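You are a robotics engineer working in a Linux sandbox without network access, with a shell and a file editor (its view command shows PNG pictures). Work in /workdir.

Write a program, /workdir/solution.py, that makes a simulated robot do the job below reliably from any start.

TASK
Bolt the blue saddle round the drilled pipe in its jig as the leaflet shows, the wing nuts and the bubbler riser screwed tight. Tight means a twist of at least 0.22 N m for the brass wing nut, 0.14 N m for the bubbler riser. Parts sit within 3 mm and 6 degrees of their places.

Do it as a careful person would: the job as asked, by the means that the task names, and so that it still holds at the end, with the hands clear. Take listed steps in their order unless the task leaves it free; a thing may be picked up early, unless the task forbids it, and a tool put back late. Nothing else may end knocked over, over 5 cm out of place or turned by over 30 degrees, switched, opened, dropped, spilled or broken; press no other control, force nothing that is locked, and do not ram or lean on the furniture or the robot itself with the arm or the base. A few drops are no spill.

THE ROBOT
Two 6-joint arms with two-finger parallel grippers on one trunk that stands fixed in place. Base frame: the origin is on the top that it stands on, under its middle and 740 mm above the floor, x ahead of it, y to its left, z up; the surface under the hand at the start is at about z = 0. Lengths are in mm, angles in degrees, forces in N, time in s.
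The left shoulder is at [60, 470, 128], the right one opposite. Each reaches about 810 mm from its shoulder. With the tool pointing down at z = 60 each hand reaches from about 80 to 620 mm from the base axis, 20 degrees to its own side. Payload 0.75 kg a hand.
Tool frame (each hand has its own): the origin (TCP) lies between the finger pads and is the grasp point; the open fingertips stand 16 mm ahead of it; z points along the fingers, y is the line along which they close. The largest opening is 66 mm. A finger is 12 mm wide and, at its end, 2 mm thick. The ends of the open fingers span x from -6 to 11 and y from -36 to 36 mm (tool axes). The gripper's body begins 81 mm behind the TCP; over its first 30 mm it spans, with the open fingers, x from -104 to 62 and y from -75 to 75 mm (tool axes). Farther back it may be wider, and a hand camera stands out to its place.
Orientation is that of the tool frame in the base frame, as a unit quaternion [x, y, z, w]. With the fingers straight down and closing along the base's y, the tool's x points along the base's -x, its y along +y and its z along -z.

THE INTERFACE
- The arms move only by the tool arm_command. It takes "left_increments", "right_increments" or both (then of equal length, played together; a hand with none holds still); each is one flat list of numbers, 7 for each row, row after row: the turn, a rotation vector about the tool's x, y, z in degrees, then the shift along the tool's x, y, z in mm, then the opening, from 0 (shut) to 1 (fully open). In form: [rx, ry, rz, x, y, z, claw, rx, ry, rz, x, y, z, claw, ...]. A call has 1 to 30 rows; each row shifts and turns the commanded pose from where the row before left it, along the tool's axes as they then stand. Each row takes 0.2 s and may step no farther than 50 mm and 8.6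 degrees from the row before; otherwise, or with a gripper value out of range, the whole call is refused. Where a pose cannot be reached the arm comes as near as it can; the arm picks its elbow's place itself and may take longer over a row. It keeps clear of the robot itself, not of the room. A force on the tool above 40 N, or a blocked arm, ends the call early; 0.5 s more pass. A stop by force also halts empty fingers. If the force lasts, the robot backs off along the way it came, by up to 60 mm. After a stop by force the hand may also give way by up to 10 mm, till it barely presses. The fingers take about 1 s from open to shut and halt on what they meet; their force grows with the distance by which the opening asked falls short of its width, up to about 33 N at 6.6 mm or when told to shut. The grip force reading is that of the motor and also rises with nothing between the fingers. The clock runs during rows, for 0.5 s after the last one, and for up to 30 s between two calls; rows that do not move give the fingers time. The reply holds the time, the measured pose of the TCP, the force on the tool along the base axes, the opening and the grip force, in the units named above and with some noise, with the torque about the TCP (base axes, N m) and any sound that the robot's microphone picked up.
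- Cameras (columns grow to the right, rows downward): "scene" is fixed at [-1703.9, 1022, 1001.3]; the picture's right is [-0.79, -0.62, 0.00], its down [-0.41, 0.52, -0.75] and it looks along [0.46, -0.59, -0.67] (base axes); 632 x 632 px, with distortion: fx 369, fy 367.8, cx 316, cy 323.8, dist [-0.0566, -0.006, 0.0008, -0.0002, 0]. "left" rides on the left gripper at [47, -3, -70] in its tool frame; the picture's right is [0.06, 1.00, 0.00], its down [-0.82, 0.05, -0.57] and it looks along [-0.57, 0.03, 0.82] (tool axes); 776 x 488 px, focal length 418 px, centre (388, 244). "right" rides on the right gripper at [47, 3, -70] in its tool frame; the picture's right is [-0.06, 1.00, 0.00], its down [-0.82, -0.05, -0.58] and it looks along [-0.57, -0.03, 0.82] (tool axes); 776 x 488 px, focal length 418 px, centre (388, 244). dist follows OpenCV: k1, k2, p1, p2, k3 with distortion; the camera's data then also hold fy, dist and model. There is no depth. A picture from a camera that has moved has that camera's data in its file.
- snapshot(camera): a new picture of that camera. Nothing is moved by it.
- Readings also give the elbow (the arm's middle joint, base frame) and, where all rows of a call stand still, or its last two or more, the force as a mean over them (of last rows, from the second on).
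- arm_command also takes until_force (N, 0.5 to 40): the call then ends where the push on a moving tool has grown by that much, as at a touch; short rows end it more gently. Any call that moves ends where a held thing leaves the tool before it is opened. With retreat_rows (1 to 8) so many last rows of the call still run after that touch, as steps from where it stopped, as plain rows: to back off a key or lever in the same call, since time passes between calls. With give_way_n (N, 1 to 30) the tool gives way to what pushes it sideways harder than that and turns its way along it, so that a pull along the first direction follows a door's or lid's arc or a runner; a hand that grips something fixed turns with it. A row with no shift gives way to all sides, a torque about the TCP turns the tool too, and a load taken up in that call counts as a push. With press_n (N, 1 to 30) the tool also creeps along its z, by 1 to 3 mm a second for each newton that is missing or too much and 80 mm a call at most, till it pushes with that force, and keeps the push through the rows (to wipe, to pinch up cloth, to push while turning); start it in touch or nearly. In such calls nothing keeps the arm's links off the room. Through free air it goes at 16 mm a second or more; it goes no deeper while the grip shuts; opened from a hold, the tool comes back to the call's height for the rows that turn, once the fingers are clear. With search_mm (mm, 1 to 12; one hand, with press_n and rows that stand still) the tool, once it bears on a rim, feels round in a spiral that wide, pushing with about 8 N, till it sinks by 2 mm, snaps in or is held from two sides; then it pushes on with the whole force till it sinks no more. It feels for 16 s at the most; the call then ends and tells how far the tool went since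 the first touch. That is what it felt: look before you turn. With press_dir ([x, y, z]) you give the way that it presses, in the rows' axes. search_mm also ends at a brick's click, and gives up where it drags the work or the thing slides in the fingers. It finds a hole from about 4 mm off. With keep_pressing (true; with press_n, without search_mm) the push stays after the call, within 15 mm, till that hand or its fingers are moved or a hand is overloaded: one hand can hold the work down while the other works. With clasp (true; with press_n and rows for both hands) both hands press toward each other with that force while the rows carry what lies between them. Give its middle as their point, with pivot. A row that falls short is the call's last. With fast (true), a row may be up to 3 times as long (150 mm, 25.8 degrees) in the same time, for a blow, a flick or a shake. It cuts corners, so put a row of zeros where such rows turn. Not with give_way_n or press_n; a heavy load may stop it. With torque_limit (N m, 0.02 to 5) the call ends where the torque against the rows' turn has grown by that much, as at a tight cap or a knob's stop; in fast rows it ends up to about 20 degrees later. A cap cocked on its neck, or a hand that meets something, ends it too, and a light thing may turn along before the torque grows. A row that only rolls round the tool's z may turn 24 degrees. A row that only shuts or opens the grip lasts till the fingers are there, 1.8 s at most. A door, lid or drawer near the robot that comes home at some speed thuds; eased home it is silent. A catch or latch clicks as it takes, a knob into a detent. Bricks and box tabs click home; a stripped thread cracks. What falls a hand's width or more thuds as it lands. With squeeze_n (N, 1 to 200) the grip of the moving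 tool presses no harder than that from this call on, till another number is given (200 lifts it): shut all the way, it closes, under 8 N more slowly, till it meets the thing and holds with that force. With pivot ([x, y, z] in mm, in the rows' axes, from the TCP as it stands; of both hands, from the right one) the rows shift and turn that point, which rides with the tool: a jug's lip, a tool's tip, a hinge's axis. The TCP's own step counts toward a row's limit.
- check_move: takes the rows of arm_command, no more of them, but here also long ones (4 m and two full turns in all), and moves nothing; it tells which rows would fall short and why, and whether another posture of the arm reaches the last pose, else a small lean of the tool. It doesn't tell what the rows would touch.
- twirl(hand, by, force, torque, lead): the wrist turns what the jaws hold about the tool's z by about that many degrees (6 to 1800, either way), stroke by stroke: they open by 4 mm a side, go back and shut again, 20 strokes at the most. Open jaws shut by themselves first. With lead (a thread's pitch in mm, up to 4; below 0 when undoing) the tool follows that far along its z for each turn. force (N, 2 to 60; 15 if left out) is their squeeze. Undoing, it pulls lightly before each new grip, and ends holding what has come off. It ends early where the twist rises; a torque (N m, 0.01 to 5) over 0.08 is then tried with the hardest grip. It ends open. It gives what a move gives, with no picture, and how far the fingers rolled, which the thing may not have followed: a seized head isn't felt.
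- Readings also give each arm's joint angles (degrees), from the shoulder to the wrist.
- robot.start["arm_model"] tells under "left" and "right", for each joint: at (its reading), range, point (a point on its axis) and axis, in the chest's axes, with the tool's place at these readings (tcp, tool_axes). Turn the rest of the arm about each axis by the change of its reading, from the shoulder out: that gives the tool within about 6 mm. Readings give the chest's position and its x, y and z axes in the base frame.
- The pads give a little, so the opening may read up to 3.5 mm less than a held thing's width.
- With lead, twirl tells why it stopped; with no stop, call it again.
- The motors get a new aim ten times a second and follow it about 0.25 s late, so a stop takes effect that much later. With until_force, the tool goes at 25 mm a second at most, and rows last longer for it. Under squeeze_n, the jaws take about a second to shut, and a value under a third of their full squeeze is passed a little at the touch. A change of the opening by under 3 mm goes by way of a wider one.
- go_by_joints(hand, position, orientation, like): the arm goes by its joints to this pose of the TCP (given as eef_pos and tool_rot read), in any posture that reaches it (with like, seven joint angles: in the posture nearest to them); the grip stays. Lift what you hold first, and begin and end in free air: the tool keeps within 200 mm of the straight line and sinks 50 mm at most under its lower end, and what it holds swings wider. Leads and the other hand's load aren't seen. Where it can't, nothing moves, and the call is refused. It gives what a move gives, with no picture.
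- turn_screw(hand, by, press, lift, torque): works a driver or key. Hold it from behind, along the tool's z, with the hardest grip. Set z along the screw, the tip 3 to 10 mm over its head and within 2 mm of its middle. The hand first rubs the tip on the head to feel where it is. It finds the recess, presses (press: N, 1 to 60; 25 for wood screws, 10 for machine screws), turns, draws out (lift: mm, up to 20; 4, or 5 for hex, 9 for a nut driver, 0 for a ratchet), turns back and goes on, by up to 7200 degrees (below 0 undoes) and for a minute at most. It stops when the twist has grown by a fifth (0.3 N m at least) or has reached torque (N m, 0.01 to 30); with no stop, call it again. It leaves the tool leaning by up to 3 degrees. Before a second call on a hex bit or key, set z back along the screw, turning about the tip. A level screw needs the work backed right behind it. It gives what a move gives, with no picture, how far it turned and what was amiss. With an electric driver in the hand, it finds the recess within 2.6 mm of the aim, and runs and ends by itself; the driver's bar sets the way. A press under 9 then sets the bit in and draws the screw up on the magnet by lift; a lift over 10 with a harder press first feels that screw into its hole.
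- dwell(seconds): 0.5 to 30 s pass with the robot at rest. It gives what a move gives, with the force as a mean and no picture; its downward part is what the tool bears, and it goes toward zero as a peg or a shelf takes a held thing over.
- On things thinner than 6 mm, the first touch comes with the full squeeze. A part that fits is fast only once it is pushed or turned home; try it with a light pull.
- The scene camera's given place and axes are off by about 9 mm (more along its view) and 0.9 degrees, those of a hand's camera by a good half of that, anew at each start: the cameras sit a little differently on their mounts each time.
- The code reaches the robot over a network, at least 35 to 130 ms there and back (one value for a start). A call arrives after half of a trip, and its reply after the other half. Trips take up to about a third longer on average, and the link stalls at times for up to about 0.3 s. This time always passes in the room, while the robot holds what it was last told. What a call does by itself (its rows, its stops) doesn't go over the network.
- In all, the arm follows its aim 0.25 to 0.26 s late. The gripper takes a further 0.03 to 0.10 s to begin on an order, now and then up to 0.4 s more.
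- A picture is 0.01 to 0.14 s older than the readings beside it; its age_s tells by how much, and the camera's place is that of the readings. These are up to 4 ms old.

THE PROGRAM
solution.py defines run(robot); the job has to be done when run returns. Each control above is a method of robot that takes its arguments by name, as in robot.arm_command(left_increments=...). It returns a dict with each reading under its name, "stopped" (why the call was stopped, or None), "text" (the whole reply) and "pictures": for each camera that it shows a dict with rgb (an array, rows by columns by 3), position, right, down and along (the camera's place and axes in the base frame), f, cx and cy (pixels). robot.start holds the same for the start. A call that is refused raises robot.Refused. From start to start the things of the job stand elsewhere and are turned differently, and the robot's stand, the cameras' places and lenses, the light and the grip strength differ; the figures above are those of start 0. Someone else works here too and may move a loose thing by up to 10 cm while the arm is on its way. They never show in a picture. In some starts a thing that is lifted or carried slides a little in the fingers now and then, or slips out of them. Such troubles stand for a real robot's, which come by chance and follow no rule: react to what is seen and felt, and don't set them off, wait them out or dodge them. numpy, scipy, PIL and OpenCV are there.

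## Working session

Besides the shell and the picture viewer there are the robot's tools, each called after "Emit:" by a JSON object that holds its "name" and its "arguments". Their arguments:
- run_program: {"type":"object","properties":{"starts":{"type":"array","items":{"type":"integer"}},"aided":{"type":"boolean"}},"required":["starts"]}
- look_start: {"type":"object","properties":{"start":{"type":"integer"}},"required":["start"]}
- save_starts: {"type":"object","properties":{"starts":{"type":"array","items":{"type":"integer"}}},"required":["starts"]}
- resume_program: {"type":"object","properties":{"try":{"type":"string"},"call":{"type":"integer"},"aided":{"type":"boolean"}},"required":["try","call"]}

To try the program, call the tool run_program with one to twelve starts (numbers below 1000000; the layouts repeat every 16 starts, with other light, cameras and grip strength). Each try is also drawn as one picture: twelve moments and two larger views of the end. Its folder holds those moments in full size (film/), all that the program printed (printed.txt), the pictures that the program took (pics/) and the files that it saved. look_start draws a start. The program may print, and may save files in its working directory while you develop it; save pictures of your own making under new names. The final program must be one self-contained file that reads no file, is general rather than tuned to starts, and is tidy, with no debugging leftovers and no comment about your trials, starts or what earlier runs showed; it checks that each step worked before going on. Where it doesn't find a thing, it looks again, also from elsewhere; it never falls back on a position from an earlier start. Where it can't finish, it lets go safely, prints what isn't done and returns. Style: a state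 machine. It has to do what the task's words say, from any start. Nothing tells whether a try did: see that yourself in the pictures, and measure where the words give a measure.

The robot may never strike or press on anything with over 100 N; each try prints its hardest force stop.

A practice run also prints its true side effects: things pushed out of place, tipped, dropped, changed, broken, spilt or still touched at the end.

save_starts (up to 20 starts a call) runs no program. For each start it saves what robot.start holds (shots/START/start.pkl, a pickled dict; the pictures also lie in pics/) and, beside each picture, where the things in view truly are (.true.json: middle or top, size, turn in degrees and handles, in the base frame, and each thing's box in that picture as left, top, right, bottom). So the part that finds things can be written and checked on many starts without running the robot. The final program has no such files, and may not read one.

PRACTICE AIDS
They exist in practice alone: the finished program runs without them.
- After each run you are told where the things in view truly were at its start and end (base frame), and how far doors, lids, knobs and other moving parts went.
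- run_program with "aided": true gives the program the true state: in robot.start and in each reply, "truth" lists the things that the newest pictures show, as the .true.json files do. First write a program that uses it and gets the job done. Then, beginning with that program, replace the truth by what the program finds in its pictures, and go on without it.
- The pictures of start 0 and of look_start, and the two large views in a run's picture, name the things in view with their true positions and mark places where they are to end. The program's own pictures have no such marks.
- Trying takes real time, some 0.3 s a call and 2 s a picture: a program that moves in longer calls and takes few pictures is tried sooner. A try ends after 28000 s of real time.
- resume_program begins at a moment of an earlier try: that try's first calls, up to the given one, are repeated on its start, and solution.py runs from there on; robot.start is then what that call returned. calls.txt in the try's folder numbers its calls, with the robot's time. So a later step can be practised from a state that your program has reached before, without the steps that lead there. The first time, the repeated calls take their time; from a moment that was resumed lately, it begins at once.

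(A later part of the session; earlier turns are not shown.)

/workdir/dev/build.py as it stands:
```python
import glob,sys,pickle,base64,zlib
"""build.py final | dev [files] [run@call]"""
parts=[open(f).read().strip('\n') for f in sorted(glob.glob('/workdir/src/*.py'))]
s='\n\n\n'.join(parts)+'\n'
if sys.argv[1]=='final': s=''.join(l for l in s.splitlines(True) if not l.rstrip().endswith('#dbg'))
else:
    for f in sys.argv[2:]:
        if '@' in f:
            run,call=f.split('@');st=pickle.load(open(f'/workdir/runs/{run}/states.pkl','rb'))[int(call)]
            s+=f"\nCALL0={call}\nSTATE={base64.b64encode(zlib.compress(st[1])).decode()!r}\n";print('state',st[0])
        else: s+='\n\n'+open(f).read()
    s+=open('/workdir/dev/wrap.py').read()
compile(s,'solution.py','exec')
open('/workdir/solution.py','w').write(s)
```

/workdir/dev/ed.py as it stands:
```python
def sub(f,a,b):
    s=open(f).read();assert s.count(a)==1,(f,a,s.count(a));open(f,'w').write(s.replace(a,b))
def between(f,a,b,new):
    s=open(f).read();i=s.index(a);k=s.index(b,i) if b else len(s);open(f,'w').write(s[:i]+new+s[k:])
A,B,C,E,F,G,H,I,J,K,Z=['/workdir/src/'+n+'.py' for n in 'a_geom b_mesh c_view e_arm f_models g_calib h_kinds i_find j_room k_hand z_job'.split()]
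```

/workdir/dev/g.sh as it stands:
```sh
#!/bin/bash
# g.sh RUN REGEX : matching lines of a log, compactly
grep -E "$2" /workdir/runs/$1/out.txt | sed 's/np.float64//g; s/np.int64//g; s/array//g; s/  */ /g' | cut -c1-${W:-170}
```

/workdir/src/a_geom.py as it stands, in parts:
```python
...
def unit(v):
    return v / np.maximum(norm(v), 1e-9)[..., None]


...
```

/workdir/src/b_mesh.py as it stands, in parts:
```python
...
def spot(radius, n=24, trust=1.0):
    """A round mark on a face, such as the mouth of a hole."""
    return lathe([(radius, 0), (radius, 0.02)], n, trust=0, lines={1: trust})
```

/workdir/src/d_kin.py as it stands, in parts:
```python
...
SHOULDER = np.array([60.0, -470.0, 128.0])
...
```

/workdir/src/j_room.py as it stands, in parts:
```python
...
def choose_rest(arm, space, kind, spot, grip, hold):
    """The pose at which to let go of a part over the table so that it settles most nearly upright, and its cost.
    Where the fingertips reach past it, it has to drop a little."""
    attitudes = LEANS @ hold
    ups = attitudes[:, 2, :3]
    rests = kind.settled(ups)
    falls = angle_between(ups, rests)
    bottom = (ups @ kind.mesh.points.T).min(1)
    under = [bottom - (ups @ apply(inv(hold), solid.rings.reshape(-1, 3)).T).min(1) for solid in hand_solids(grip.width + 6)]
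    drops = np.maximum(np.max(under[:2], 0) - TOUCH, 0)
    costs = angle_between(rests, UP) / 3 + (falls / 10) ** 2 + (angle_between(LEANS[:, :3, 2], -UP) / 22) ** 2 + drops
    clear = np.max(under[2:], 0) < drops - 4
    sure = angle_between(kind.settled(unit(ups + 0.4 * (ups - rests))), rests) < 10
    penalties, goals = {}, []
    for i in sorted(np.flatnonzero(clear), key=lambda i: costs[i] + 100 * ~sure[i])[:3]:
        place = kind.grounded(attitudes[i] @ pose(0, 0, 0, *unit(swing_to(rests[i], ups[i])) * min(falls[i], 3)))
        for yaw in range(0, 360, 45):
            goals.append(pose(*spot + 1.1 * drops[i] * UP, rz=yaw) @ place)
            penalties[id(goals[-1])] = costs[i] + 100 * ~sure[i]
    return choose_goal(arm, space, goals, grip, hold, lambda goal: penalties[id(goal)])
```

```bash
cd /workdir/dev && python3 - <<'E'
from ed import *
sub(J,"""            penalties[id(goals[-1])] = costs[i] + 100 * ~sure[i]
""","""            outward = goals[-1][:2, 2] @ unit(spot[:2] - SHOULDER[:2])
            penalties[id(goals[-1])] = costs[i] + 100 * ~sure[i] + 3 * (1 + outward)
""")
sub(J,"""    Where the fingertips reach past it, it has to drop a little.\"\"\"""","""    Where the fingertips reach past it, it has to drop a little. If it has to lie, its top should point at the arm.\"\"\"""")
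E
cd /workdir && python3 dev/mock.py 020_start3 42 | tail -2 && python3 dev/build.py dev && cat dev/wrap.py && cp -r src keep/src_031
```

```text
Done: the saddle is bolted round the pipe; the wing nuts and the riser are tight.
334 92 11.222203969955444


# ======== dev wrapper
import pickle, contextlib, traceback, io, base64, zlib, sys, time as _time
np.set_printoptions(suppress=True, linewidth=200, precision=2)
class Log:
    def __init__(s,r): s.r=r; s.start=r.start; s.log=[('start',{},s.strip(r.start))]; s.Refused=r.Refused; s.n=0; s.shots=0; s.fits=[]; s.states={}; s.last_truth=r.start.get('truth') or []
    def strip(s,d): return {k:({c:{a:b for a,b in p.items() if a!='rgb'} for c,p in v.items()} if k=='pictures' else v) for k,v in d.items()}
    def __getattr__(s,n):
        if n.startswith('__'): raise AttributeError(n)
        def f(**kw):
            s.n+=1
            d=getattr(s.r,n)(**kw); s.log.append((n,kw,s.strip(d))); s.shots+=n=='snapshot'
            if d.get('truth'): s.last_truth=d['truth']
            if d.get('stopped') or 'out of reach' in d['text'] or d.get('sound') or d.get('sounds'): print('   !',s.n,d.get('stopped'),[l for l in d['text'].split('\n') if not l.startswith(('left_','right_','chest','time'))])
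            return d
        return f
_look=Arm.look
def _look2(s):
    p=_look(s);p.index=LOG.shots-1;return p
Arm.look=_look2
_refine=refine
def refine(pictures,thing,*a,**k):
    r=_refine(pictures,thing,*a,**k)
    LOG.fits.append((thing.kind.name,[(getattr(p,'index',-1),p.view@r.pose,p.view@thing.pose) for p in pictures],r.merit,r.pose));return r
def _shared():
    out={k:v for k,v in globals().items() if isinstance(v,(Mesh,Kind))}
    return {**out,'LOG':LOG}
class _P(pickle.Pickler):
    def persistent_id(s,o):
        if isinstance(o,(Mesh,Kind,Log)): return next((('g',k) for k,v in _shared().items() if v is o),None)
        if isinstance(o,type) and globals().get(o.__name__) is o and o.__module__==Arm.__module__: return ('g',o.__name__)
        if isinstance(o,Picture): return ('g','_nothing')
_nothing=None
class _U(pickle.Unpickler):
    def persistent_load(s,k): return globals()[k[1]]
def checkpoint(name,obj):
    b=io.BytesIO();_P(b).dump(obj);LOG.states[CALL0+LOG.n]=(name,b.getvalue());print(f'== {name} @ call {CALL0+LOG.n} shot {LOG.shots}')
def restored():
    return _U(io.BytesIO(zlib.decompress(base64.b64decode(STATE)))).load()
def truth(name):
    return [(o['centre'],o['yaw'],o['tilt'],o['foot_top_z']) for o in LOG.last_truth if o['name'].endswith(name)]
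CALL0=globals().get('CALL0',0);STATE=globals().get('STATE')
_body=globals().get('body') or run
def run(robot):
    robot=Log(robot);globals()['LOG']=robot;t0=_time.process_time()
    try:
        with open('out.txt','w') as f, contextlib.redirect_stdout(f):
            try: _body(robot)
            except Exception: traceback.print_exc(file=f); print('CRASH',traceback.format_exc()[-200:])
    finally:
        pickle.dump(robot.log,open('log.pkl','wb'));pickle.dump(robot.fits,open('fits.pkl','wb'));pickle.dump(robot.states,open('states.pkl','wb'))
    print(''.join(open('out.txt').readlines()[-2:])[-300:],'cpu',round(_time.process_time()-t0))
```

Emit:
{"name": "run_program", "arguments": {"starts": [48,52,85,54,45,56], "aided": true}}

```text
start 48: the program ran to its end; ended at 915 s after 569 calls; force stops 0; side effects: none; picture: runs/031_start48/film.png
truly, at the start (base frame, mm): lower saddle half middle [94.0, -146.0, 10.0], turned 149.0 degrees; drilled pipe middle [470.0, -127.0, 17.0], turned 90.0 degrees; saddle outlet middle [212.0, -448.0, 22.0], turned 105.0 degrees; brass wing nut middle [330.0, -552.0, 12.0], turned 142.0 degrees; bubbler riser middle [434.0, -507.0, 44.0], turned -47.0 degrees; torn diaphragm middle [440.0, 330.0, 16.0], turned -90.0 degrees; valve leaflet middle [629.0, 460.0, 133.0], turned -90.0 degrees; green valve bonnet middle [350.0, 650.0, 29.0], turned -90.0 degrees; tray middle [380.0, 225.0, 12.0], turned -90.0 degrees; new diaphragm middle [270.0, 245.0, 16.0], turned -90.0 degrees; washer board middle [376.0, 119.0, 8.0], turned -90.0 degrees; pump parts board middle [160.0, -600.0, 10.0], turned -90.0 degrees; pipe rest middle [425.0, -190.0, 11.0], turned -90.0 degrees; saddle leaflet middle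 [607.0, -191.0, 133.0], turned -91.0 degrees
truly, at the end (base frame, mm): drilled pipe middle [300.0, -191.0, 49.0], turned 90.0 degrees; saddle outlet middle [300.0, -190.0, 72.0], turned 90.0 degrees; saddle bolt middle [260.0, -190.0, 51.0], turned 144.0 degrees; saddle washer middle [340.0, -190.0, 56.0], turned -13.0 degrees; saddle washer middle [260.0, -190.0, 56.0], turned -179.0 degrees; brass wing nut middle [260.0, -190.0, 69.0], turned 141.0 degrees; brass wing nut middle [340.0, -190.0, 69.0], turned 171.0 degrees; bubbler riser middle [300.0, -190.0, 127.0], turned 164.0 degrees; torn diaphragm middle [440.0, 330.0, 16.0], turned -90.0 degrees; valve leaflet middle [629.0, 460.0, 133.0], turned -90.0 degrees; green valve bonnet middle [350.0, 650.0, 29.0], turned -90.0 degrees; tray middle [380.0, 225.0, 12.0], turned -90.0 degrees; pipe rest middle [424.0, -190.0, 11.0], turned -89.0 degrees; new diaphragm middle [270.0, 245.0, 16.0], turned -90.0 degrees; saddle leaflet middle [607.0, -191.0, 133.0], turned -91.0 degrees; washer board middle [376.0, 119.0, 8.0], turned -90.0 degrees
>> finish None 914.2
Done: the saddle is bolted round the pipe; the wing nuts and the riser are tight.
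 cpu 106

start 52: the program ran to its end; ended at 1330 s after 1025 calls; force stops 0; side effects: none; picture: runs/031_start52/film.png
truly, at the start (base frame, mm): lower saddle half middle [152.0, -136.0, 10.0], turned -28.0 degrees; drilled pipe middle [420.0, -174.0, 25.0], turned -91.0 degrees; saddle outlet middle [509.0, -514.0, 22.0], turned -5.0 degrees; saddle bolt middle [357.0, -440.0, 15.0], turned -18.0 degrees; bubbler riser middle [359.0, -493.0, 44.0], turned -151.0 degrees; valve leaflet middle [629.0, 460.0, 133.0], turned -90.0 degrees; torn diaphragm middle [440.0, 330.0, 16.0], turned -90.0 degrees; green valve bonnet middle [350.0, 650.0, 29.0], turned -90.0 degrees; test gauge middle [245.0, -600.0, 44.0], turned -90.0 degrees; tray middle [380.0, 225.0, 12.0], turned -90.0 degrees; new diaphragm middle [270.0, 245.0, 16.0], turned -90.0 degrees; pipe rest middle [419.0, -174.0, 11.0], turned -91.0 degrees; pump parts board middle [160.0, -600.0, 10.0], turned -90.0 degrees; saddle leaflet middle [607.0, -117.0, 133.0], turned -87.0 degrees; washer board middle [352.0, 119.0, 8.0], turned -87.0 degrees
truly, at the end (base frame, mm): drilled pipe middle [301.0, -191.0, 48.0], turned -90.0 degrees; saddle outlet middle [300.0, -190.0, 72.0], turned 90.0 degrees; saddle bolt middle [260.0, -190.0, 52.0], turned 81.0 degrees; saddle washer middle [260.0, -191.0, 56.0], turned 119.0 degrees; brass wing nut middle [260.0, -190.0, 68.0], turned -179.0 degrees; bubbler riser middle [300.0, -190.0, 127.0], turned 66.0 degrees; valve leaflet middle [629.0, 460.0, 133.0], turned -90.0 degrees; torn diaphragm middle [440.0, 330.0, 16.0], turned -90.0 degrees; green valve bonnet middle [350.0, 650.0, 29.0], turned -90.0 degrees; pipe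 rest middle [421.0, -175.0, 11.0], turned -91.0 degrees; tray middle [380.0, 225.0, 12.0], turned -90.0 degrees; new diaphragm middle [270.0, 245.0, 16.0], turned -90.0 degrees; saddle leaflet middle [607.0, -117.0, 133.0], turned -87.0 degrees; washer board middle [352.0, 119.0, 8.0], turned -87.0 degrees
>> finish None 1328.7
Done: the saddle is bolted round the pipe; the wing nuts and the riser are tight.
 cpu 204

start 85: the program ran to its end; ended at 1199 s after 754 calls; force stops 0; side effects: none; picture: runs/031_start85/film.png
truly, at the start (base frame, mm): lower saddle half middle [160.0, -40.0, 10.0], turned 0.0 degrees; drilled pipe middle [420.0, -96.0, 25.0], turned -91.0 degrees; saddle outlet middle [109.0, -263.0, 22.0], turned 24.0 degrees; brass wing nut middle [373.0, -227.0, 12.0], turned 98.0 degrees; brass wing nut middle [344.0, -354.0, 12.0], turned -157.0 degrees; bubbler riser middle [450.0, -431.0, 44.0], turned 168.0 degrees; torn diaphragm middle [440.0, 330.0, 16.0], turned -90.0 degrees; valve leaflet middle [629.0, 460.0, 133.0], turned -90.0 degrees; green valve bonnet middle [350.0, 650.0, 29.0], turned -90.0 degrees; saddle leaflet middle [578.0, -156.0, 133.0], turned -90.0 degrees; tray middle [380.0, 225.0, 12.0], turned -90.0 degrees; test gauge middle [245.0, -600.0, 44.0], turned -90.0 degrees; new diaphragm middle [270.0, 245.0, 16.0], turned -90.0 degrees; pipe rest middle [419.0, -96.0, 11.0], turned -91.0 degrees; pump parts board middle [160.0, -600.0, 10.0], turned -90.0 degrees; washer board middle [340.0, 104.0, 8.0], turned -93.0 degrees
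truly, at the end (base frame, mm): drilled pipe middle [300.0, -189.0, 48.0], turned -90.0 degrees; saddle outlet middle [300.0, -190.0, 72.0], turned 90.0 degrees; saddle washer middle [260.0, -190.0, 55.0], turned 91.0 degrees; brass wing nut middle [260.0, -190.0, 68.0], turned 3.0 degrees; bubbler riser middle [299.0, -189.0, 127.0], turned 13.0 degrees; valve leaflet middle [629.0, 460.0, 133.0], turned -90.0 degrees; torn diaphragm middle [440.0, 330.0, 16.0], turned -90.0 degrees; green valve bonnet middle [350.0, 650.0, 29.0], turned -90.0 degrees; pipe rest middle [419.0, -96.0, 11.0], turned -91.0 degrees; tray middle [380.0, 225.0, 12.0], turned -90.0 degrees; saddle leaflet middle [578.0, -156.0, 133.0], turned -90.0 degrees; new diaphragm middle [270.0, 245.0, 16.0], turned -90.0 degrees; washer board middle [340.0, 104.0, 8.0], turned -93.0 degrees
>> finish None 1197.6
Done: the saddle is bolted round the pipe; the wing nuts and the riser are tight.
 cpu 156

start 54: the program ran to its end; ended at 951 s after 587 calls; force stops 0; side effects: none; picture: runs/031_start54/film.png
truly, at the start (base frame, mm): lower saddle half middle [188.0, 27.0, 10.0], turned -164.0 degrees; drilled pipe middle [406.0, -179.0, 25.0], turned -99.0 degrees; saddle outlet middle [449.0, -410.0, 22.0], turned -152.0 degrees; bubbler riser middle [211.0, -418.0, 44.0], turned -61.0 degrees; torn diaphragm middle [440.0, 330.0, 16.0], turned -90.0 degrees; green valve bonnet middle [350.0, 650.0, 29.0], turned -90.0 degrees; valve leaflet middle [629.0, 460.0, 133.0], turned -90.0 degrees; tray middle [380.0, 225.0, 12.0], turned -90.0 degrees; test gauge middle [245.0, -600.0, 44.0], turned -90.0 degrees; saddle leaflet middle [624.0, -267.0, 133.0],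 turned -91.0 degrees; pipe rest middle [405.0, -179.0, 11.0], turned -99.0 degrees; pump parts board middle [160.0, -600.0, 10.0], turned -90.0 degrees; washer board middle [421.0, 68.0, 8.0], turned -111.0 degrees
truly, at the end (base frame, mm): drilled pipe middle [300.0, -189.0, 49.0], turned -90.0 degrees; saddle outlet middle [300.0, -190.0, 72.0], turned -90.0 degrees; saddle washer middle [260.0, -190.0, 56.0], turned 86.0 degrees; saddle bolt middle [260.0, -190.0, 51.0], turned -96.0 degrees; brass wing nut middle [260.0, -190.0, 69.0], turned 145.0 degrees; brass wing nut middle [340.0, -190.0, 69.0], turned 14.0 degrees; bubbler riser middle [300.0, -190.0, 127.0], turned 124.0 degrees; torn diaphragm middle [440.0, 330.0, 16.0], turned -90.0 degrees; valve leaflet middle [629.0, 460.0, 133.0], turned -90.0 degrees; green valve bonnet middle [350.0, 650.0, 29.0], turned -90.0 degrees; pipe rest middle [405.0, -179.0, 11.0], turned -99.0 degrees; tray middle [380.0, 225.0, 12.0], turned -90.0 degrees; saddle leaflet middle [624.0, -267.0, 133.0], turned -91.0 degrees; washer board middle [421.0, 68.0, 8.0], turned -111.0 degrees
>> finish None 950.4
Done: the saddle is bolted round the pipe; the wing nuts and the riser are tight.
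 cpu 139

start 45: the program ran to its end; ended at 881 s after 646 calls; force stops 0; side effects: none; picture: runs/031_start45/film.png
truly, at the start (base frame, mm): lower saddle half middle [128.0, -268.0, 10.0], turned -168.0 degrees; drilled pipe middle [408.0, -306.0, 25.0], turned -90.0 degrees; saddle outlet middle [406.0, -535.0, 22.0], turned -118.0 degrees; saddle bolt middle [376.0, -136.0, 15.0], turned -160.0 degrees; saddle washer middle [395.0, 3.0, 17.0], turned -94.0 degrees; saddle bolt middle [369.0, -84.0, 15.0], turned -154.0 degrees; saddle washer middle [449.0, -1.0, 17.0], turned -94.0 degrees; brass wing nut middle [304.0, -465.0, 12.0], turned -24.0 degrees; brass wing nut middle [473.0, -436.0, 12.0], turned -158.0 degrees; bubbler riser middle [200.0, -535.0, 44.0], turned 116.0 degrees; green valve bonnet middle [350.0, 550.0, 29.0], turned -90.0 degrees; valve leaflet middle [629.0, 360.0, 133.0], turned -90.0 degrees; torn diaphragm middle [440.0, 230.0, 16.0], turned -90.0 degrees; pipe rest middle [406.0, -306.0, 11.0], turned -90.0 degrees; tray middle [380.0, 125.0, 12.0], turned -90.0 degrees; new diaphragm middle [270.0, 145.0, 16.0], turned -90.0 degrees
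truly, at the end (base frame, mm): lower saddle half middle [300.0, -289.0, 41.0], turned 91.0 degrees; drilled pipe middle [252.0, -233.0, 43.0], turned -35.0 degrees; saddle outlet middle [189.0, -33.0, 22.0], turned -92.0 degrees; saddle bolt middle [341.0, -282.0, 51.0], turned -160.0 degrees; saddle bolt middle [260.0, -284.0, 52.0], turned -153.0 degrees; brass wing nut middle [304.0, -465.0, 12.0], turned -24.0 degrees; brass wing nut middle [473.0, -436.0, 12.0], turned -158.0 degrees; bubbler riser middle [200.0, -535.0, 44.0], turned 116.0 degrees; green valve bonnet middle [350.0, 550.0, 29.0], turned -90.0 degrees; pipe rest middle [405.0, -306.0, 11.0], turned -90.0 degrees; valve leaflet middle [629.0, 360.0, 133.0], turned -90.0 degrees; torn diaphragm middle [440.0, 230.0, 16.0], turned -90.0 degrees; saddle leaflet middle [612.0, -326.0, 133.0], turned -90.0 degrees; washer board middle [449.0, -1.0, 8.0], turned -94.0 degrees; tray middle [380.0, 125.0, 12.0], turned -90.0 degrees; new diaphragm middle [270.0, 145.0, 16.0], turned -90.0 degrees
is now the measured one ["right joints allow a turn about the tool's z of: [90.0, -250.0]", 'stops so far: 1', 'stopped in row 4 (right hand): the held thing left the tool; the commanded pose is now the measured one']
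The part in the hand could not be set down with care: the pipe is not in the hand
 cpu 178

start 56: the program ran to its end; ended at 945 s after 616 calls; force stops 0; side effects: none; picture: runs/031_start56/film.png
truly, at the start (base frame, mm): lower saddle half middle [368.0, 3.0, 10.0], turned -77.0 degrees; drilled pipe middle [441.0, -170.0, 25.0], turned -72.0 degrees; saddle outlet middle [154.0, -336.0, 22.0], turned 80.0 degrees; saddle bolt middle [477.0, -312.0, 15.0], turned -81.0 degrees; brass wing nut middle [411.0, -462.0, 12.0], turned -25.0 degrees; bubbler riser middle [432.0, -385.0, 44.0], turned 23.0 degrees; torn diaphragm middle [440.0, 330.0, 16.0], turned -90.0 degrees; valve leaflet middle [629.0, 460.0, 133.0], turned -90.0 degrees; green valve bonnet middle [350.0, 650.0, 29.0], turned -90.0 degrees; pipe rest middle [440.0, -170.0, 11.0], turned -72.0 degrees; test gauge middle [245.0, -600.0, 44.0], turned -90.0 degrees; tray middle [380.0, 225.0, 12.0], turned -90.0 degrees; saddle leaflet middle [622.0, -211.0, 133.0], turned -91.0 degrees; new diaphragm middle [270.0, 245.0, 16.0], turned -90.0 degrees; pump parts board middle [160.0, -600.0, 10.0], turned -90.0 degrees
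truly, at the end (base frame, mm): drilled pipe middle [299.0, -191.0, 48.0], turned -90.0 degrees; saddle outlet middle [300.0, -190.0, 72.0], turned 90.0 degrees; saddle washer middle [260.0, -190.0, 56.0], turned 154.0 degrees; brass wing nut middle [260.0, -190.0, 69.0], turned 139.0 degrees; brass wing nut middle [340.0, -190.0, 68.0], turned -31.0 degrees; bubbler riser middle [300.0, -190.0, 127.0], turned -139.0 degrees; torn diaphragm middle [440.0, 330.0, 16.0], turned -90.0 degrees; valve leaflet middle [629.0, 460.0, 133.0], turned -90.0 degrees; green valve bonnet middle [350.0, 650.0, 29.0], turned -90.0 degrees; pipe rest middle [440.0, -170.0, 11.0], turned -72.0 degrees; tray middle [380.0, 225.0, 12.0], turned -90.0 degrees; new diaphragm middle [270.0, 245.0, 16.0], turned -90.0 degrees; washer board middle [199.0, 22.0, 8.0], turned -124.0 degrees; saddle leaflet middle [622.0, -211.0, 133.0], turned -91.0 degrees
>> finish None 944.4
Done: the saddle is bolted round the pipe; the wing nuts and the riser are tight.
 cpu 111
```

```bash
cd /workdir && for s in 48 52 85 54 45 56; do echo == $s; W=200 dev/g.sh 031_start$s 'TROUBLE|wound|Not done|rest ' | cut -c1-190; done
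```

```text
== 48
 found pipe rest [(([ 420.88, -184.51, -0.37, -0.06, -0.05, 90.55]), (0.56))]
 wound 825 False 3.5 [([260.0, -190.0, 74.0], 79.0, 0, [63.0, 86.0]), ([340.0, -190.0, 71.0], -32.0, 0, [60.0, 83.0])] [([300.0, -190.0, 36.0], 90.0, 0, [26.0, 46.0])] [([300.0, -191.0, 48.0
 wound 825 False 3.3 [([260.0, -190.0, 71.0], -22.0, 0, [60.0, 83.0]), ([340.0, -190.0, 71.0], -32.0, 0, [60.0, 83.0])] [([300.0, -190.0, 36.0], 90.0, 0, [26.0, 46.0])] [([300.0, -191.0, 48.
 wound 904 False 0.8 [([340.0, -190.0, 68.0], 149.0, 0, [57.0, 80.0])] [([300.0, -190.0, 36.0], 90.0, 0, [26.0, 46.0])] [([300.0, -191.0, 48.0], 90.0, 4, [30.0, 66.0])] [([434.0, -507.0, 44.
 wound 905 False 0.4 [([260.0, -190.0, 68.0], 159.0, 0, [57.0, 80.0])] [([300.0, -190.0, 36.0], 90.0, 0, [26.0, 46.0])] [([300.0, -191.0, 48.0], 90.0, 4, [30.0, 66.0])] [([434.0, -507.0, 44.
 wound 334 True 0.1 [([340.0, -190.0, 69.0], -178.0, 1, [58.0, 81.0])] [([300.0, -190.0, 37.0], 90.0, 1, [26.0, 48.0])] [([300.0, -191.0, 49.0], 90.0, 4, [30.0, 68.0])] [([434.0, -507.0, 44.
 wound 21 True 0.8 [([260.0, -190.0, 69.0], 141.0, 0, [57.0, 81.0])] [([300.0, -190.0, 36.0], 90.0, 0, [26.0, 47.0])] [([300.0, -191.0, 48.0], 90.0, 4, [30.0, 66.0])] [([434.0, -507.0, 44.0]
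 wound 20 True -0.1 [([260.0, -190.0, 69.0], 141.0, 1, [57.0, 81.0]), ([340.0, -190.0, 68.0], 171.0, 1, [56.0, 80.0])] [([300.0, -190.0, 36.0], 90.0, 0, [26.0, 46.0])] [([300.0, -191.0, 48.0
 wound 756 True 1.1 [([260.0, -190.0, 69.0], 141.0, 0, [57.0, 81.0]), ([340.0, -190.0, 69.0], 171.0, 0, [57.0, 81.0])] [([300.0, -190.0, 37.0], 90.0, 1, [26.0, 48.0])] [([300.0, -191.0, 49.0
 wound 1 True 2.1 [([260.0, -190.0, 69.0], 141.0, 0, [57.0, 81.0]), ([340.0, -190.0, 69.0], 171.0, 0, [57.0, 80.0])] [([300.0, -190.0, 37.0], 90.0, 1, [26.0, 47.0])] [([300.0, -191.0, 49.0],
== 52
TROUBLE the grommet is not where it was
 rest [ 403.18 -404.5 15.4 -105.12 -77.77 67.53] 116.92705702490977
 rest [ 403.2 -404.21 6.05 -66.64 -39.9 113.19] 63.598866440155675
TROUBLE the pipe does not lie true
TROUBLE the wing nut is not in the hand
TROUBLE the wing nut is not in the hand
TROUBLE the wing nut is not in the hand
TROUBLE the wing nut is not in the hand
 rest [ 394.51 -404.62 0.65 2.17 -4.08 11.82] 4.613513820753055
 wound 827 False 3.6 [([260.0, -190.0, 71.0], -21.0, 0, [60.0, 83.0]), ([340.0, -190.0, 74.0], -110.0, 0, [63.0, 86.0])] [([301.0, -190.0, 36.0], -90.0, 0, [26.0, 46.0])] [([301.0, -190.0, 4
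 wound 826 False 3.8 [([260.0, -190.0, 71.0], -21.0, 0, [60.0, 83.0]), ([340.0, -190.0, 71.0], 149.0, 0, [60.0, 83.0])] [([300.0, -190.0, 36.0], -90.0, 0, [26.0, 46.0])] [([300.0, -190.0, 48
 wound 906 False 0.7 [([340.0, -190.0, 68.0], -30.0, 0, [57.0, 80.0])] [([300.0, -190.0, 36.0], -91.0, 0, [26.0, 46.0])] [([300.0, -190.0, 48.0], -90.0, 1, [31.0, 65.0])] [([359.0, -493.0, 4
 wound 906 False 0.7 [([260.0, -190.0, 68.0], 160.0, 0, [57.0, 80.0])] [([300.0, -190.0, 36.0], -90.0, 0, [26.0, 46.0])] [([300.0, -191.0, 48.0], -90.0, 1, [31.0, 65.0])] [([359.0, -493.0, 4
 wound 344 True -0.7 [([260.0, -190.0, 69.0], -176.0, 0, [57.0, 81.0])] [([300.0, -190.0, 37.0], -90.0, 1, [26.0, 48.0])] [([301.0, -191.0, 49.0], -90.0, 2, [31.0, 67.0])] [([359.0, -493.0, 
 wound 18 True 1.1 [([260.0, -190.0, 69.0], -175.0, 0, [57.0, 80.0]), ([340.0, -190.0, 69.0], -42.0, 0, [57.0, 81.0])] [([300.0, -190.0, 37.0], -90.0, 1, [26.0, 48.0])] [([301.0, -191.0, 49.
 wound 10 True -0.0 [([260.0, -190.0, 68.0], -179.0, 1, [56.0, 80.0])] [([300.0, -190.0, 36.0], -90.0, 0, [26.0, 47.0])] [([301.0, -191.0, 48.0], -90.0, 1, [31.0, 65.0])] [([359.0, -493.0, 4
 wound 750 True 1.7 [([260.0, -190.0, 69.0], -179.0, 0, [57.0, 80.0]), ([340.0, -190.0, 69.0], -41.0, 0, [57.0, 81.0])] [([300.0, -190.0, 37.0], -90.0, 1, [26.0, 48.0])] [([301.0, -191.0, 49
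 wound 1 True 1.6 [([260.0, -190.0, 68.0], -179.0, 0, [57.0, 80.0])] [([300.0, -190.0, 37.0], -90.0, 1, [26.0, 47.0])] [([301.0, -191.0, 48.0], -90.0, 1, [31.0, 66.0])] [([300.0, -190.0, 127
== 85
TROUBLE the grommet is not where it was
 rest [ 326.16 -510.48 5.67 -51.21 -46.88 86.8 ] 62.027884597767375
TROUBLE the pipe does not lie true
 rest [ 316.8 -510.67 0. -0. 0. -90.09] 1.4787793334710982e-06
 wound 826 False 3.5 [([260.0, -190.0, 71.0], 158.0, 0, [60.0, 83.0]), ([340.0, -190.0, 74.0], 72.0, 0, [63.0, 86.0])] [([300.0, -190.0, 36.0], -90.0, 0, [26.0, 46.0])] [([300.0, -190.0, 48.
 wound 828 False 3.4 [([260.0, -190.0, 71.0], 158.0, 0, [60.0, 83.0]), ([340.0, -190.0, 71.0], -32.0, 0, [60.0, 83.0])] [([300.0, -190.0, 36.0], -90.0, 0, [26.0, 46.0])] [([300.0, -190.0, 48
 wound 906 False 0.7 [([260.0, -190.0, 68.0], -22.0, 0, [57.0, 80.0])] [([300.0, -190.0, 36.0], -90.0, 0, [26.0, 46.0])] [([300.0, -190.0, 48.0], -90.0, 1, [31.0, 65.0])] [([450.0, -431.0, 4
 wound 906 False 0.5 [([340.0, -190.0, 68.0], 148.0, 0, [57.0, 80.0])] [([300.0, -189.0, 36.0], -90.0, 0, [26.0, 46.0])] [([300.0, -189.0, 48.0], -90.0, 1, [31.0, 65.0])] [([450.0, -431.0, 4
 wound 334 True -0.1 [([260.0, -190.0, 69.0], 13.0, 1, [57.0, 81.0])] [([300.0, -189.0, 37.0], -90.0, 1, [26.0, 48.0])] [([300.0, -189.0, 49.0], -90.0, 2, [31.0, 67.0])] [([450.0, -431.0, 44
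 wound 16 True 0.9 [([340.0, -190.0, 69.0], 133.0, 1, [57.0, 80.0])] [([300.0, -189.0, 36.0], -90.0, 0, [26.0, 46.0])] [([300.0, -189.0, 48.0], -90.0, 0, [31.0, 65.0])] [([450.0, -431.0, 44.
 wound 17 True -0.1 [([260.0, -190.0, 68.0], 3.0, 1, [56.0, 80.0]), ([340.0, -190.0, 69.0], 133.0, 1, [57.0, 80.0])] [([300.0, -189.0, 36.0], -90.0, 0, [26.0, 46.0])] [([300.0, -189.0, 48.0]
 wound 750 True 0.9 [([260.0, -190.0, 68.0], 3.0, 0, [57.0, 80.0]), ([340.0, -190.0, 69.0], 133.0, 0, [57.0, 80.0])] [([300.0, -189.0, 36.0], -90.0, 0, [26.0, 47.0])] [([300.0, -189.0, 48.0]
 wound 4 True 1.5 [([260.0, -190.0, 68.0], 3.0, 1, [56.0, 80.0])] [([300.0, -189.0, 36.0], -90.0, 0, [26.0, 46.0])] [([300.0, -189.0, 48.0], -90.0, 0, [31.0, 65.0])] [([299.0, -189.0, 127.0]
== 54
TROUBLE the pipe does not lie true
 wound 826 False 3.3 [([260.0, -190.0, 71.0], -21.0, 0, [60.0, 83.0]), ([340.0, -190.0, 74.0], -110.0, 0, [63.0, 86.0])] [([300.0, -189.0, 36.0], 90.0, 0, [26.0, 46.0])] [([300.0, -189.0, 48
 wound 827 False 3.2 [([260.0, -190.0, 71.0], -21.0, 0, [60.0, 83.0]), ([340.0, -190.0, 71.0], 149.0, 0, [60.0, 83.0])] [([300.0, -190.0, 36.0], 90.0, 0, [26.0, 46.0])] [([300.0, -189.0, 48.
 wound 906 False 0.4 [([260.0, -190.0, 68.0], 160.0, 0, [57.0, 80.0])] [([300.0, -190.0, 36.0], 90.0, 0, [26.0, 46.0])] [([300.0, -189.0, 48.0], -90.0, 4, [30.0, 66.0])] [([211.0, -418.0, 44
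 wound 906 False 0.5 [([340.0, -190.0, 68.0], -30.0, 0, [57.0, 80.0])] [([300.0, -190.0, 36.0], 90.0, 0, [26.0, 46.0])] [([300.0, -189.0, 48.0], -90.0, 4, [30.0, 66.0])] [([211.0, -418.0, 44
 wound 318 True -0.2 [([339.0, -190.0, 70.0], 20.0, 1, [58.0, 81.0])] [([300.0, -190.0, 37.0], 90.0, 1, [26.0, 49.0])] [([300.0, -189.0, 49.0], -90.0, 6, [30.0, 68.0])] [([211.0, -418.0, 44.
 wound 22 True 0.8 [([260.0, -190.0, 69.0], 145.0, 0, [57.0, 81.0])] [([300.0, -190.0, 37.0], 90.0, 1, [26.0, 48.0])] [([300.0, -189.0, 49.0], -90.0, 5, [30.0, 68.0])] [([211.0, -418.0, 44.0
 wound 12 True 0.2 [([340.0, -190.0, 69.0], 13.0, 0, [58.0, 81.0])] [([300.0, -190.0, 37.0], 90.0, 1, [26.0, 48.0])] [([300.0, -189.0, 49.0], -90.0, 5, [30.0, 68.0])] [([211.0, -418.0, 44.0]
 wound 752 True 1.8 [([260.0, -190.0, 69.0], 145.0, 0, [57.0, 80.0]), ([340.0, -190.0, 69.0], 14.0, 0, [57.0, 80.0])] [([300.0, -190.0, 37.0], 90.0, 1, [26.0, 47.0])] [([300.0, -189.0, 49.0]
 wound 2 True 2.4 [([260.0, -190.0, 69.0], 145.0, 0, [57.0, 80.0]), ([340.0, -190.0, 69.0], 14.0, 0, [57.0, 80.0])] [([300.0, -190.0, 37.0], 90.0, 1, [26.0, 47.0])] [([300.0, -189.0, 49.0], 
== 45
TROUBLE the grommet sits badly
TROUBLE the saddle outlet does not go in
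 rest [179.06 -25.67 0. -0. 0. 90.84] 3.4150945850063763e-06
TROUBLE the grommet sits badly
TROUBLE the saddle outlet does not go in
 rest [179.06 -25.67 0. 0. -0. 89.37] 3.52019892386405e-06
TROUBLE the grommet sits badly
TROUBLE the pipe sits badly
TROUBLE the pipe sits badly
TROUBLE the arm was stopped
Not done: pipe, grommet, saddle outlet, washer, washer, wing nut, wing nut, bubbler riser - the arm was stopped
 rest [179.06 -25.67 16.71 0.03 -6.04 179.67] 3.8526650975704837
== 56
TROUBLE the pipe does not lie true
 wound 827 False 3.5 [([260.0, -190.0, 74.0], 77.0, 0, [63.0, 86.0]), ([340.0, -190.0, 71.0], 147.0, 0, [60.0, 83.0])] [([299.0, -190.0, 36.0], 90.0, 0, [26.0, 46.0])] [([299.0, -191.0, 48.0
 wound 825 False 3.5 [([260.0, -190.0, 71.0], -24.0, 0, [60.0, 83.0]), ([340.0, -190.0, 71.0], 147.0, 0, [60.0, 83.0])] [([299.0, -190.0, 36.0], 90.0, 0, [26.0, 46.0])] [([299.0, -191.0, 48.
 wound 905 False 0.8 [([340.0, -190.0, 68.0], -32.0, 0, [57.0, 80.0])] [([300.0, -190.0, 36.0], 90.0, 0, [26.0, 46.0])] [([300.0, -191.0, 48.0], -90.0, 0, [31.0, 65.0])] [([432.0, -385.0, 44
 wound 905 False 0.6 [([260.0, -190.0, 68.0], 157.0, 0, [57.0, 80.0])] [([300.0, -190.0, 36.0], 90.0, 0, [26.0, 46.0])] [([300.0, -191.0, 48.0], -90.0, 0, [31.0, 65.0])] [([432.0, -385.0, 44
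 wound 343 True -0.2 [([339.0, -189.0, 71.0], -9.0, 2, [58.0, 83.0])] [([300.0, -190.0, 38.0], 90.0, 2, [26.0, 50.0])] [([299.0, -191.0, 50.0], -90.0, 2, [30.0, 69.0])] [([432.0, -385.0, 44.
 wound 23 True 1.0 [([259.0, -190.0, 69.0], 138.0, 1, [57.0, 81.0])] [([300.0, -190.0, 37.0], 90.0, 2, [26.0, 49.0])] [([299.0, -191.0, 49.0], -90.0, 2, [31.0, 68.0])] [([432.0, -385.0, 44.0
 wound 8 False 0.3 [([260.0, -190.0, 69.0], 139.0, 1, [57.0, 81.0]), ([340.0, -190.0, 68.0], -25.0, 1, [56.0, 80.0])] [([300.0, -190.0, 36.0], 90.0, 0, [26.0, 46.0])] [([300.0, -191.0, 48.0]
 wound 13 True 0.2 [([260.0, -190.0, 69.0], 139.0, 1, [57.0, 80.0]), ([340.0, -190.0, 68.0], -32.0, 1, [56.0, 80.0])] [([300.0, -190.0, 36.0], 90.0, 0, [26.0, 47.0])] [([299.0, -191.0, 48.0]
 wound 755 True 1.0 [([260.0, -190.0, 69.0], 139.0, 0, [57.0, 80.0]), ([340.0, -190.0, 68.0], -32.0, 0, [57.0, 80.0])] [([300.0, -190.0, 36.0], 90.0, 0, [26.0, 47.0])] [([299.0, -191.0, 48.0
 wound 2 True 2.2 [([260.0, -190.0, 69.0], 139.0, 0, [57.0, 80.0]), ([340.0, -190.0, 68.0], -31.0, 1, [56.0, 80.0])] [([300.0, -190.0, 36.0], 90.0, 0, [26.0, 47.0])] [([299.0, -191.0, 48.0],
```

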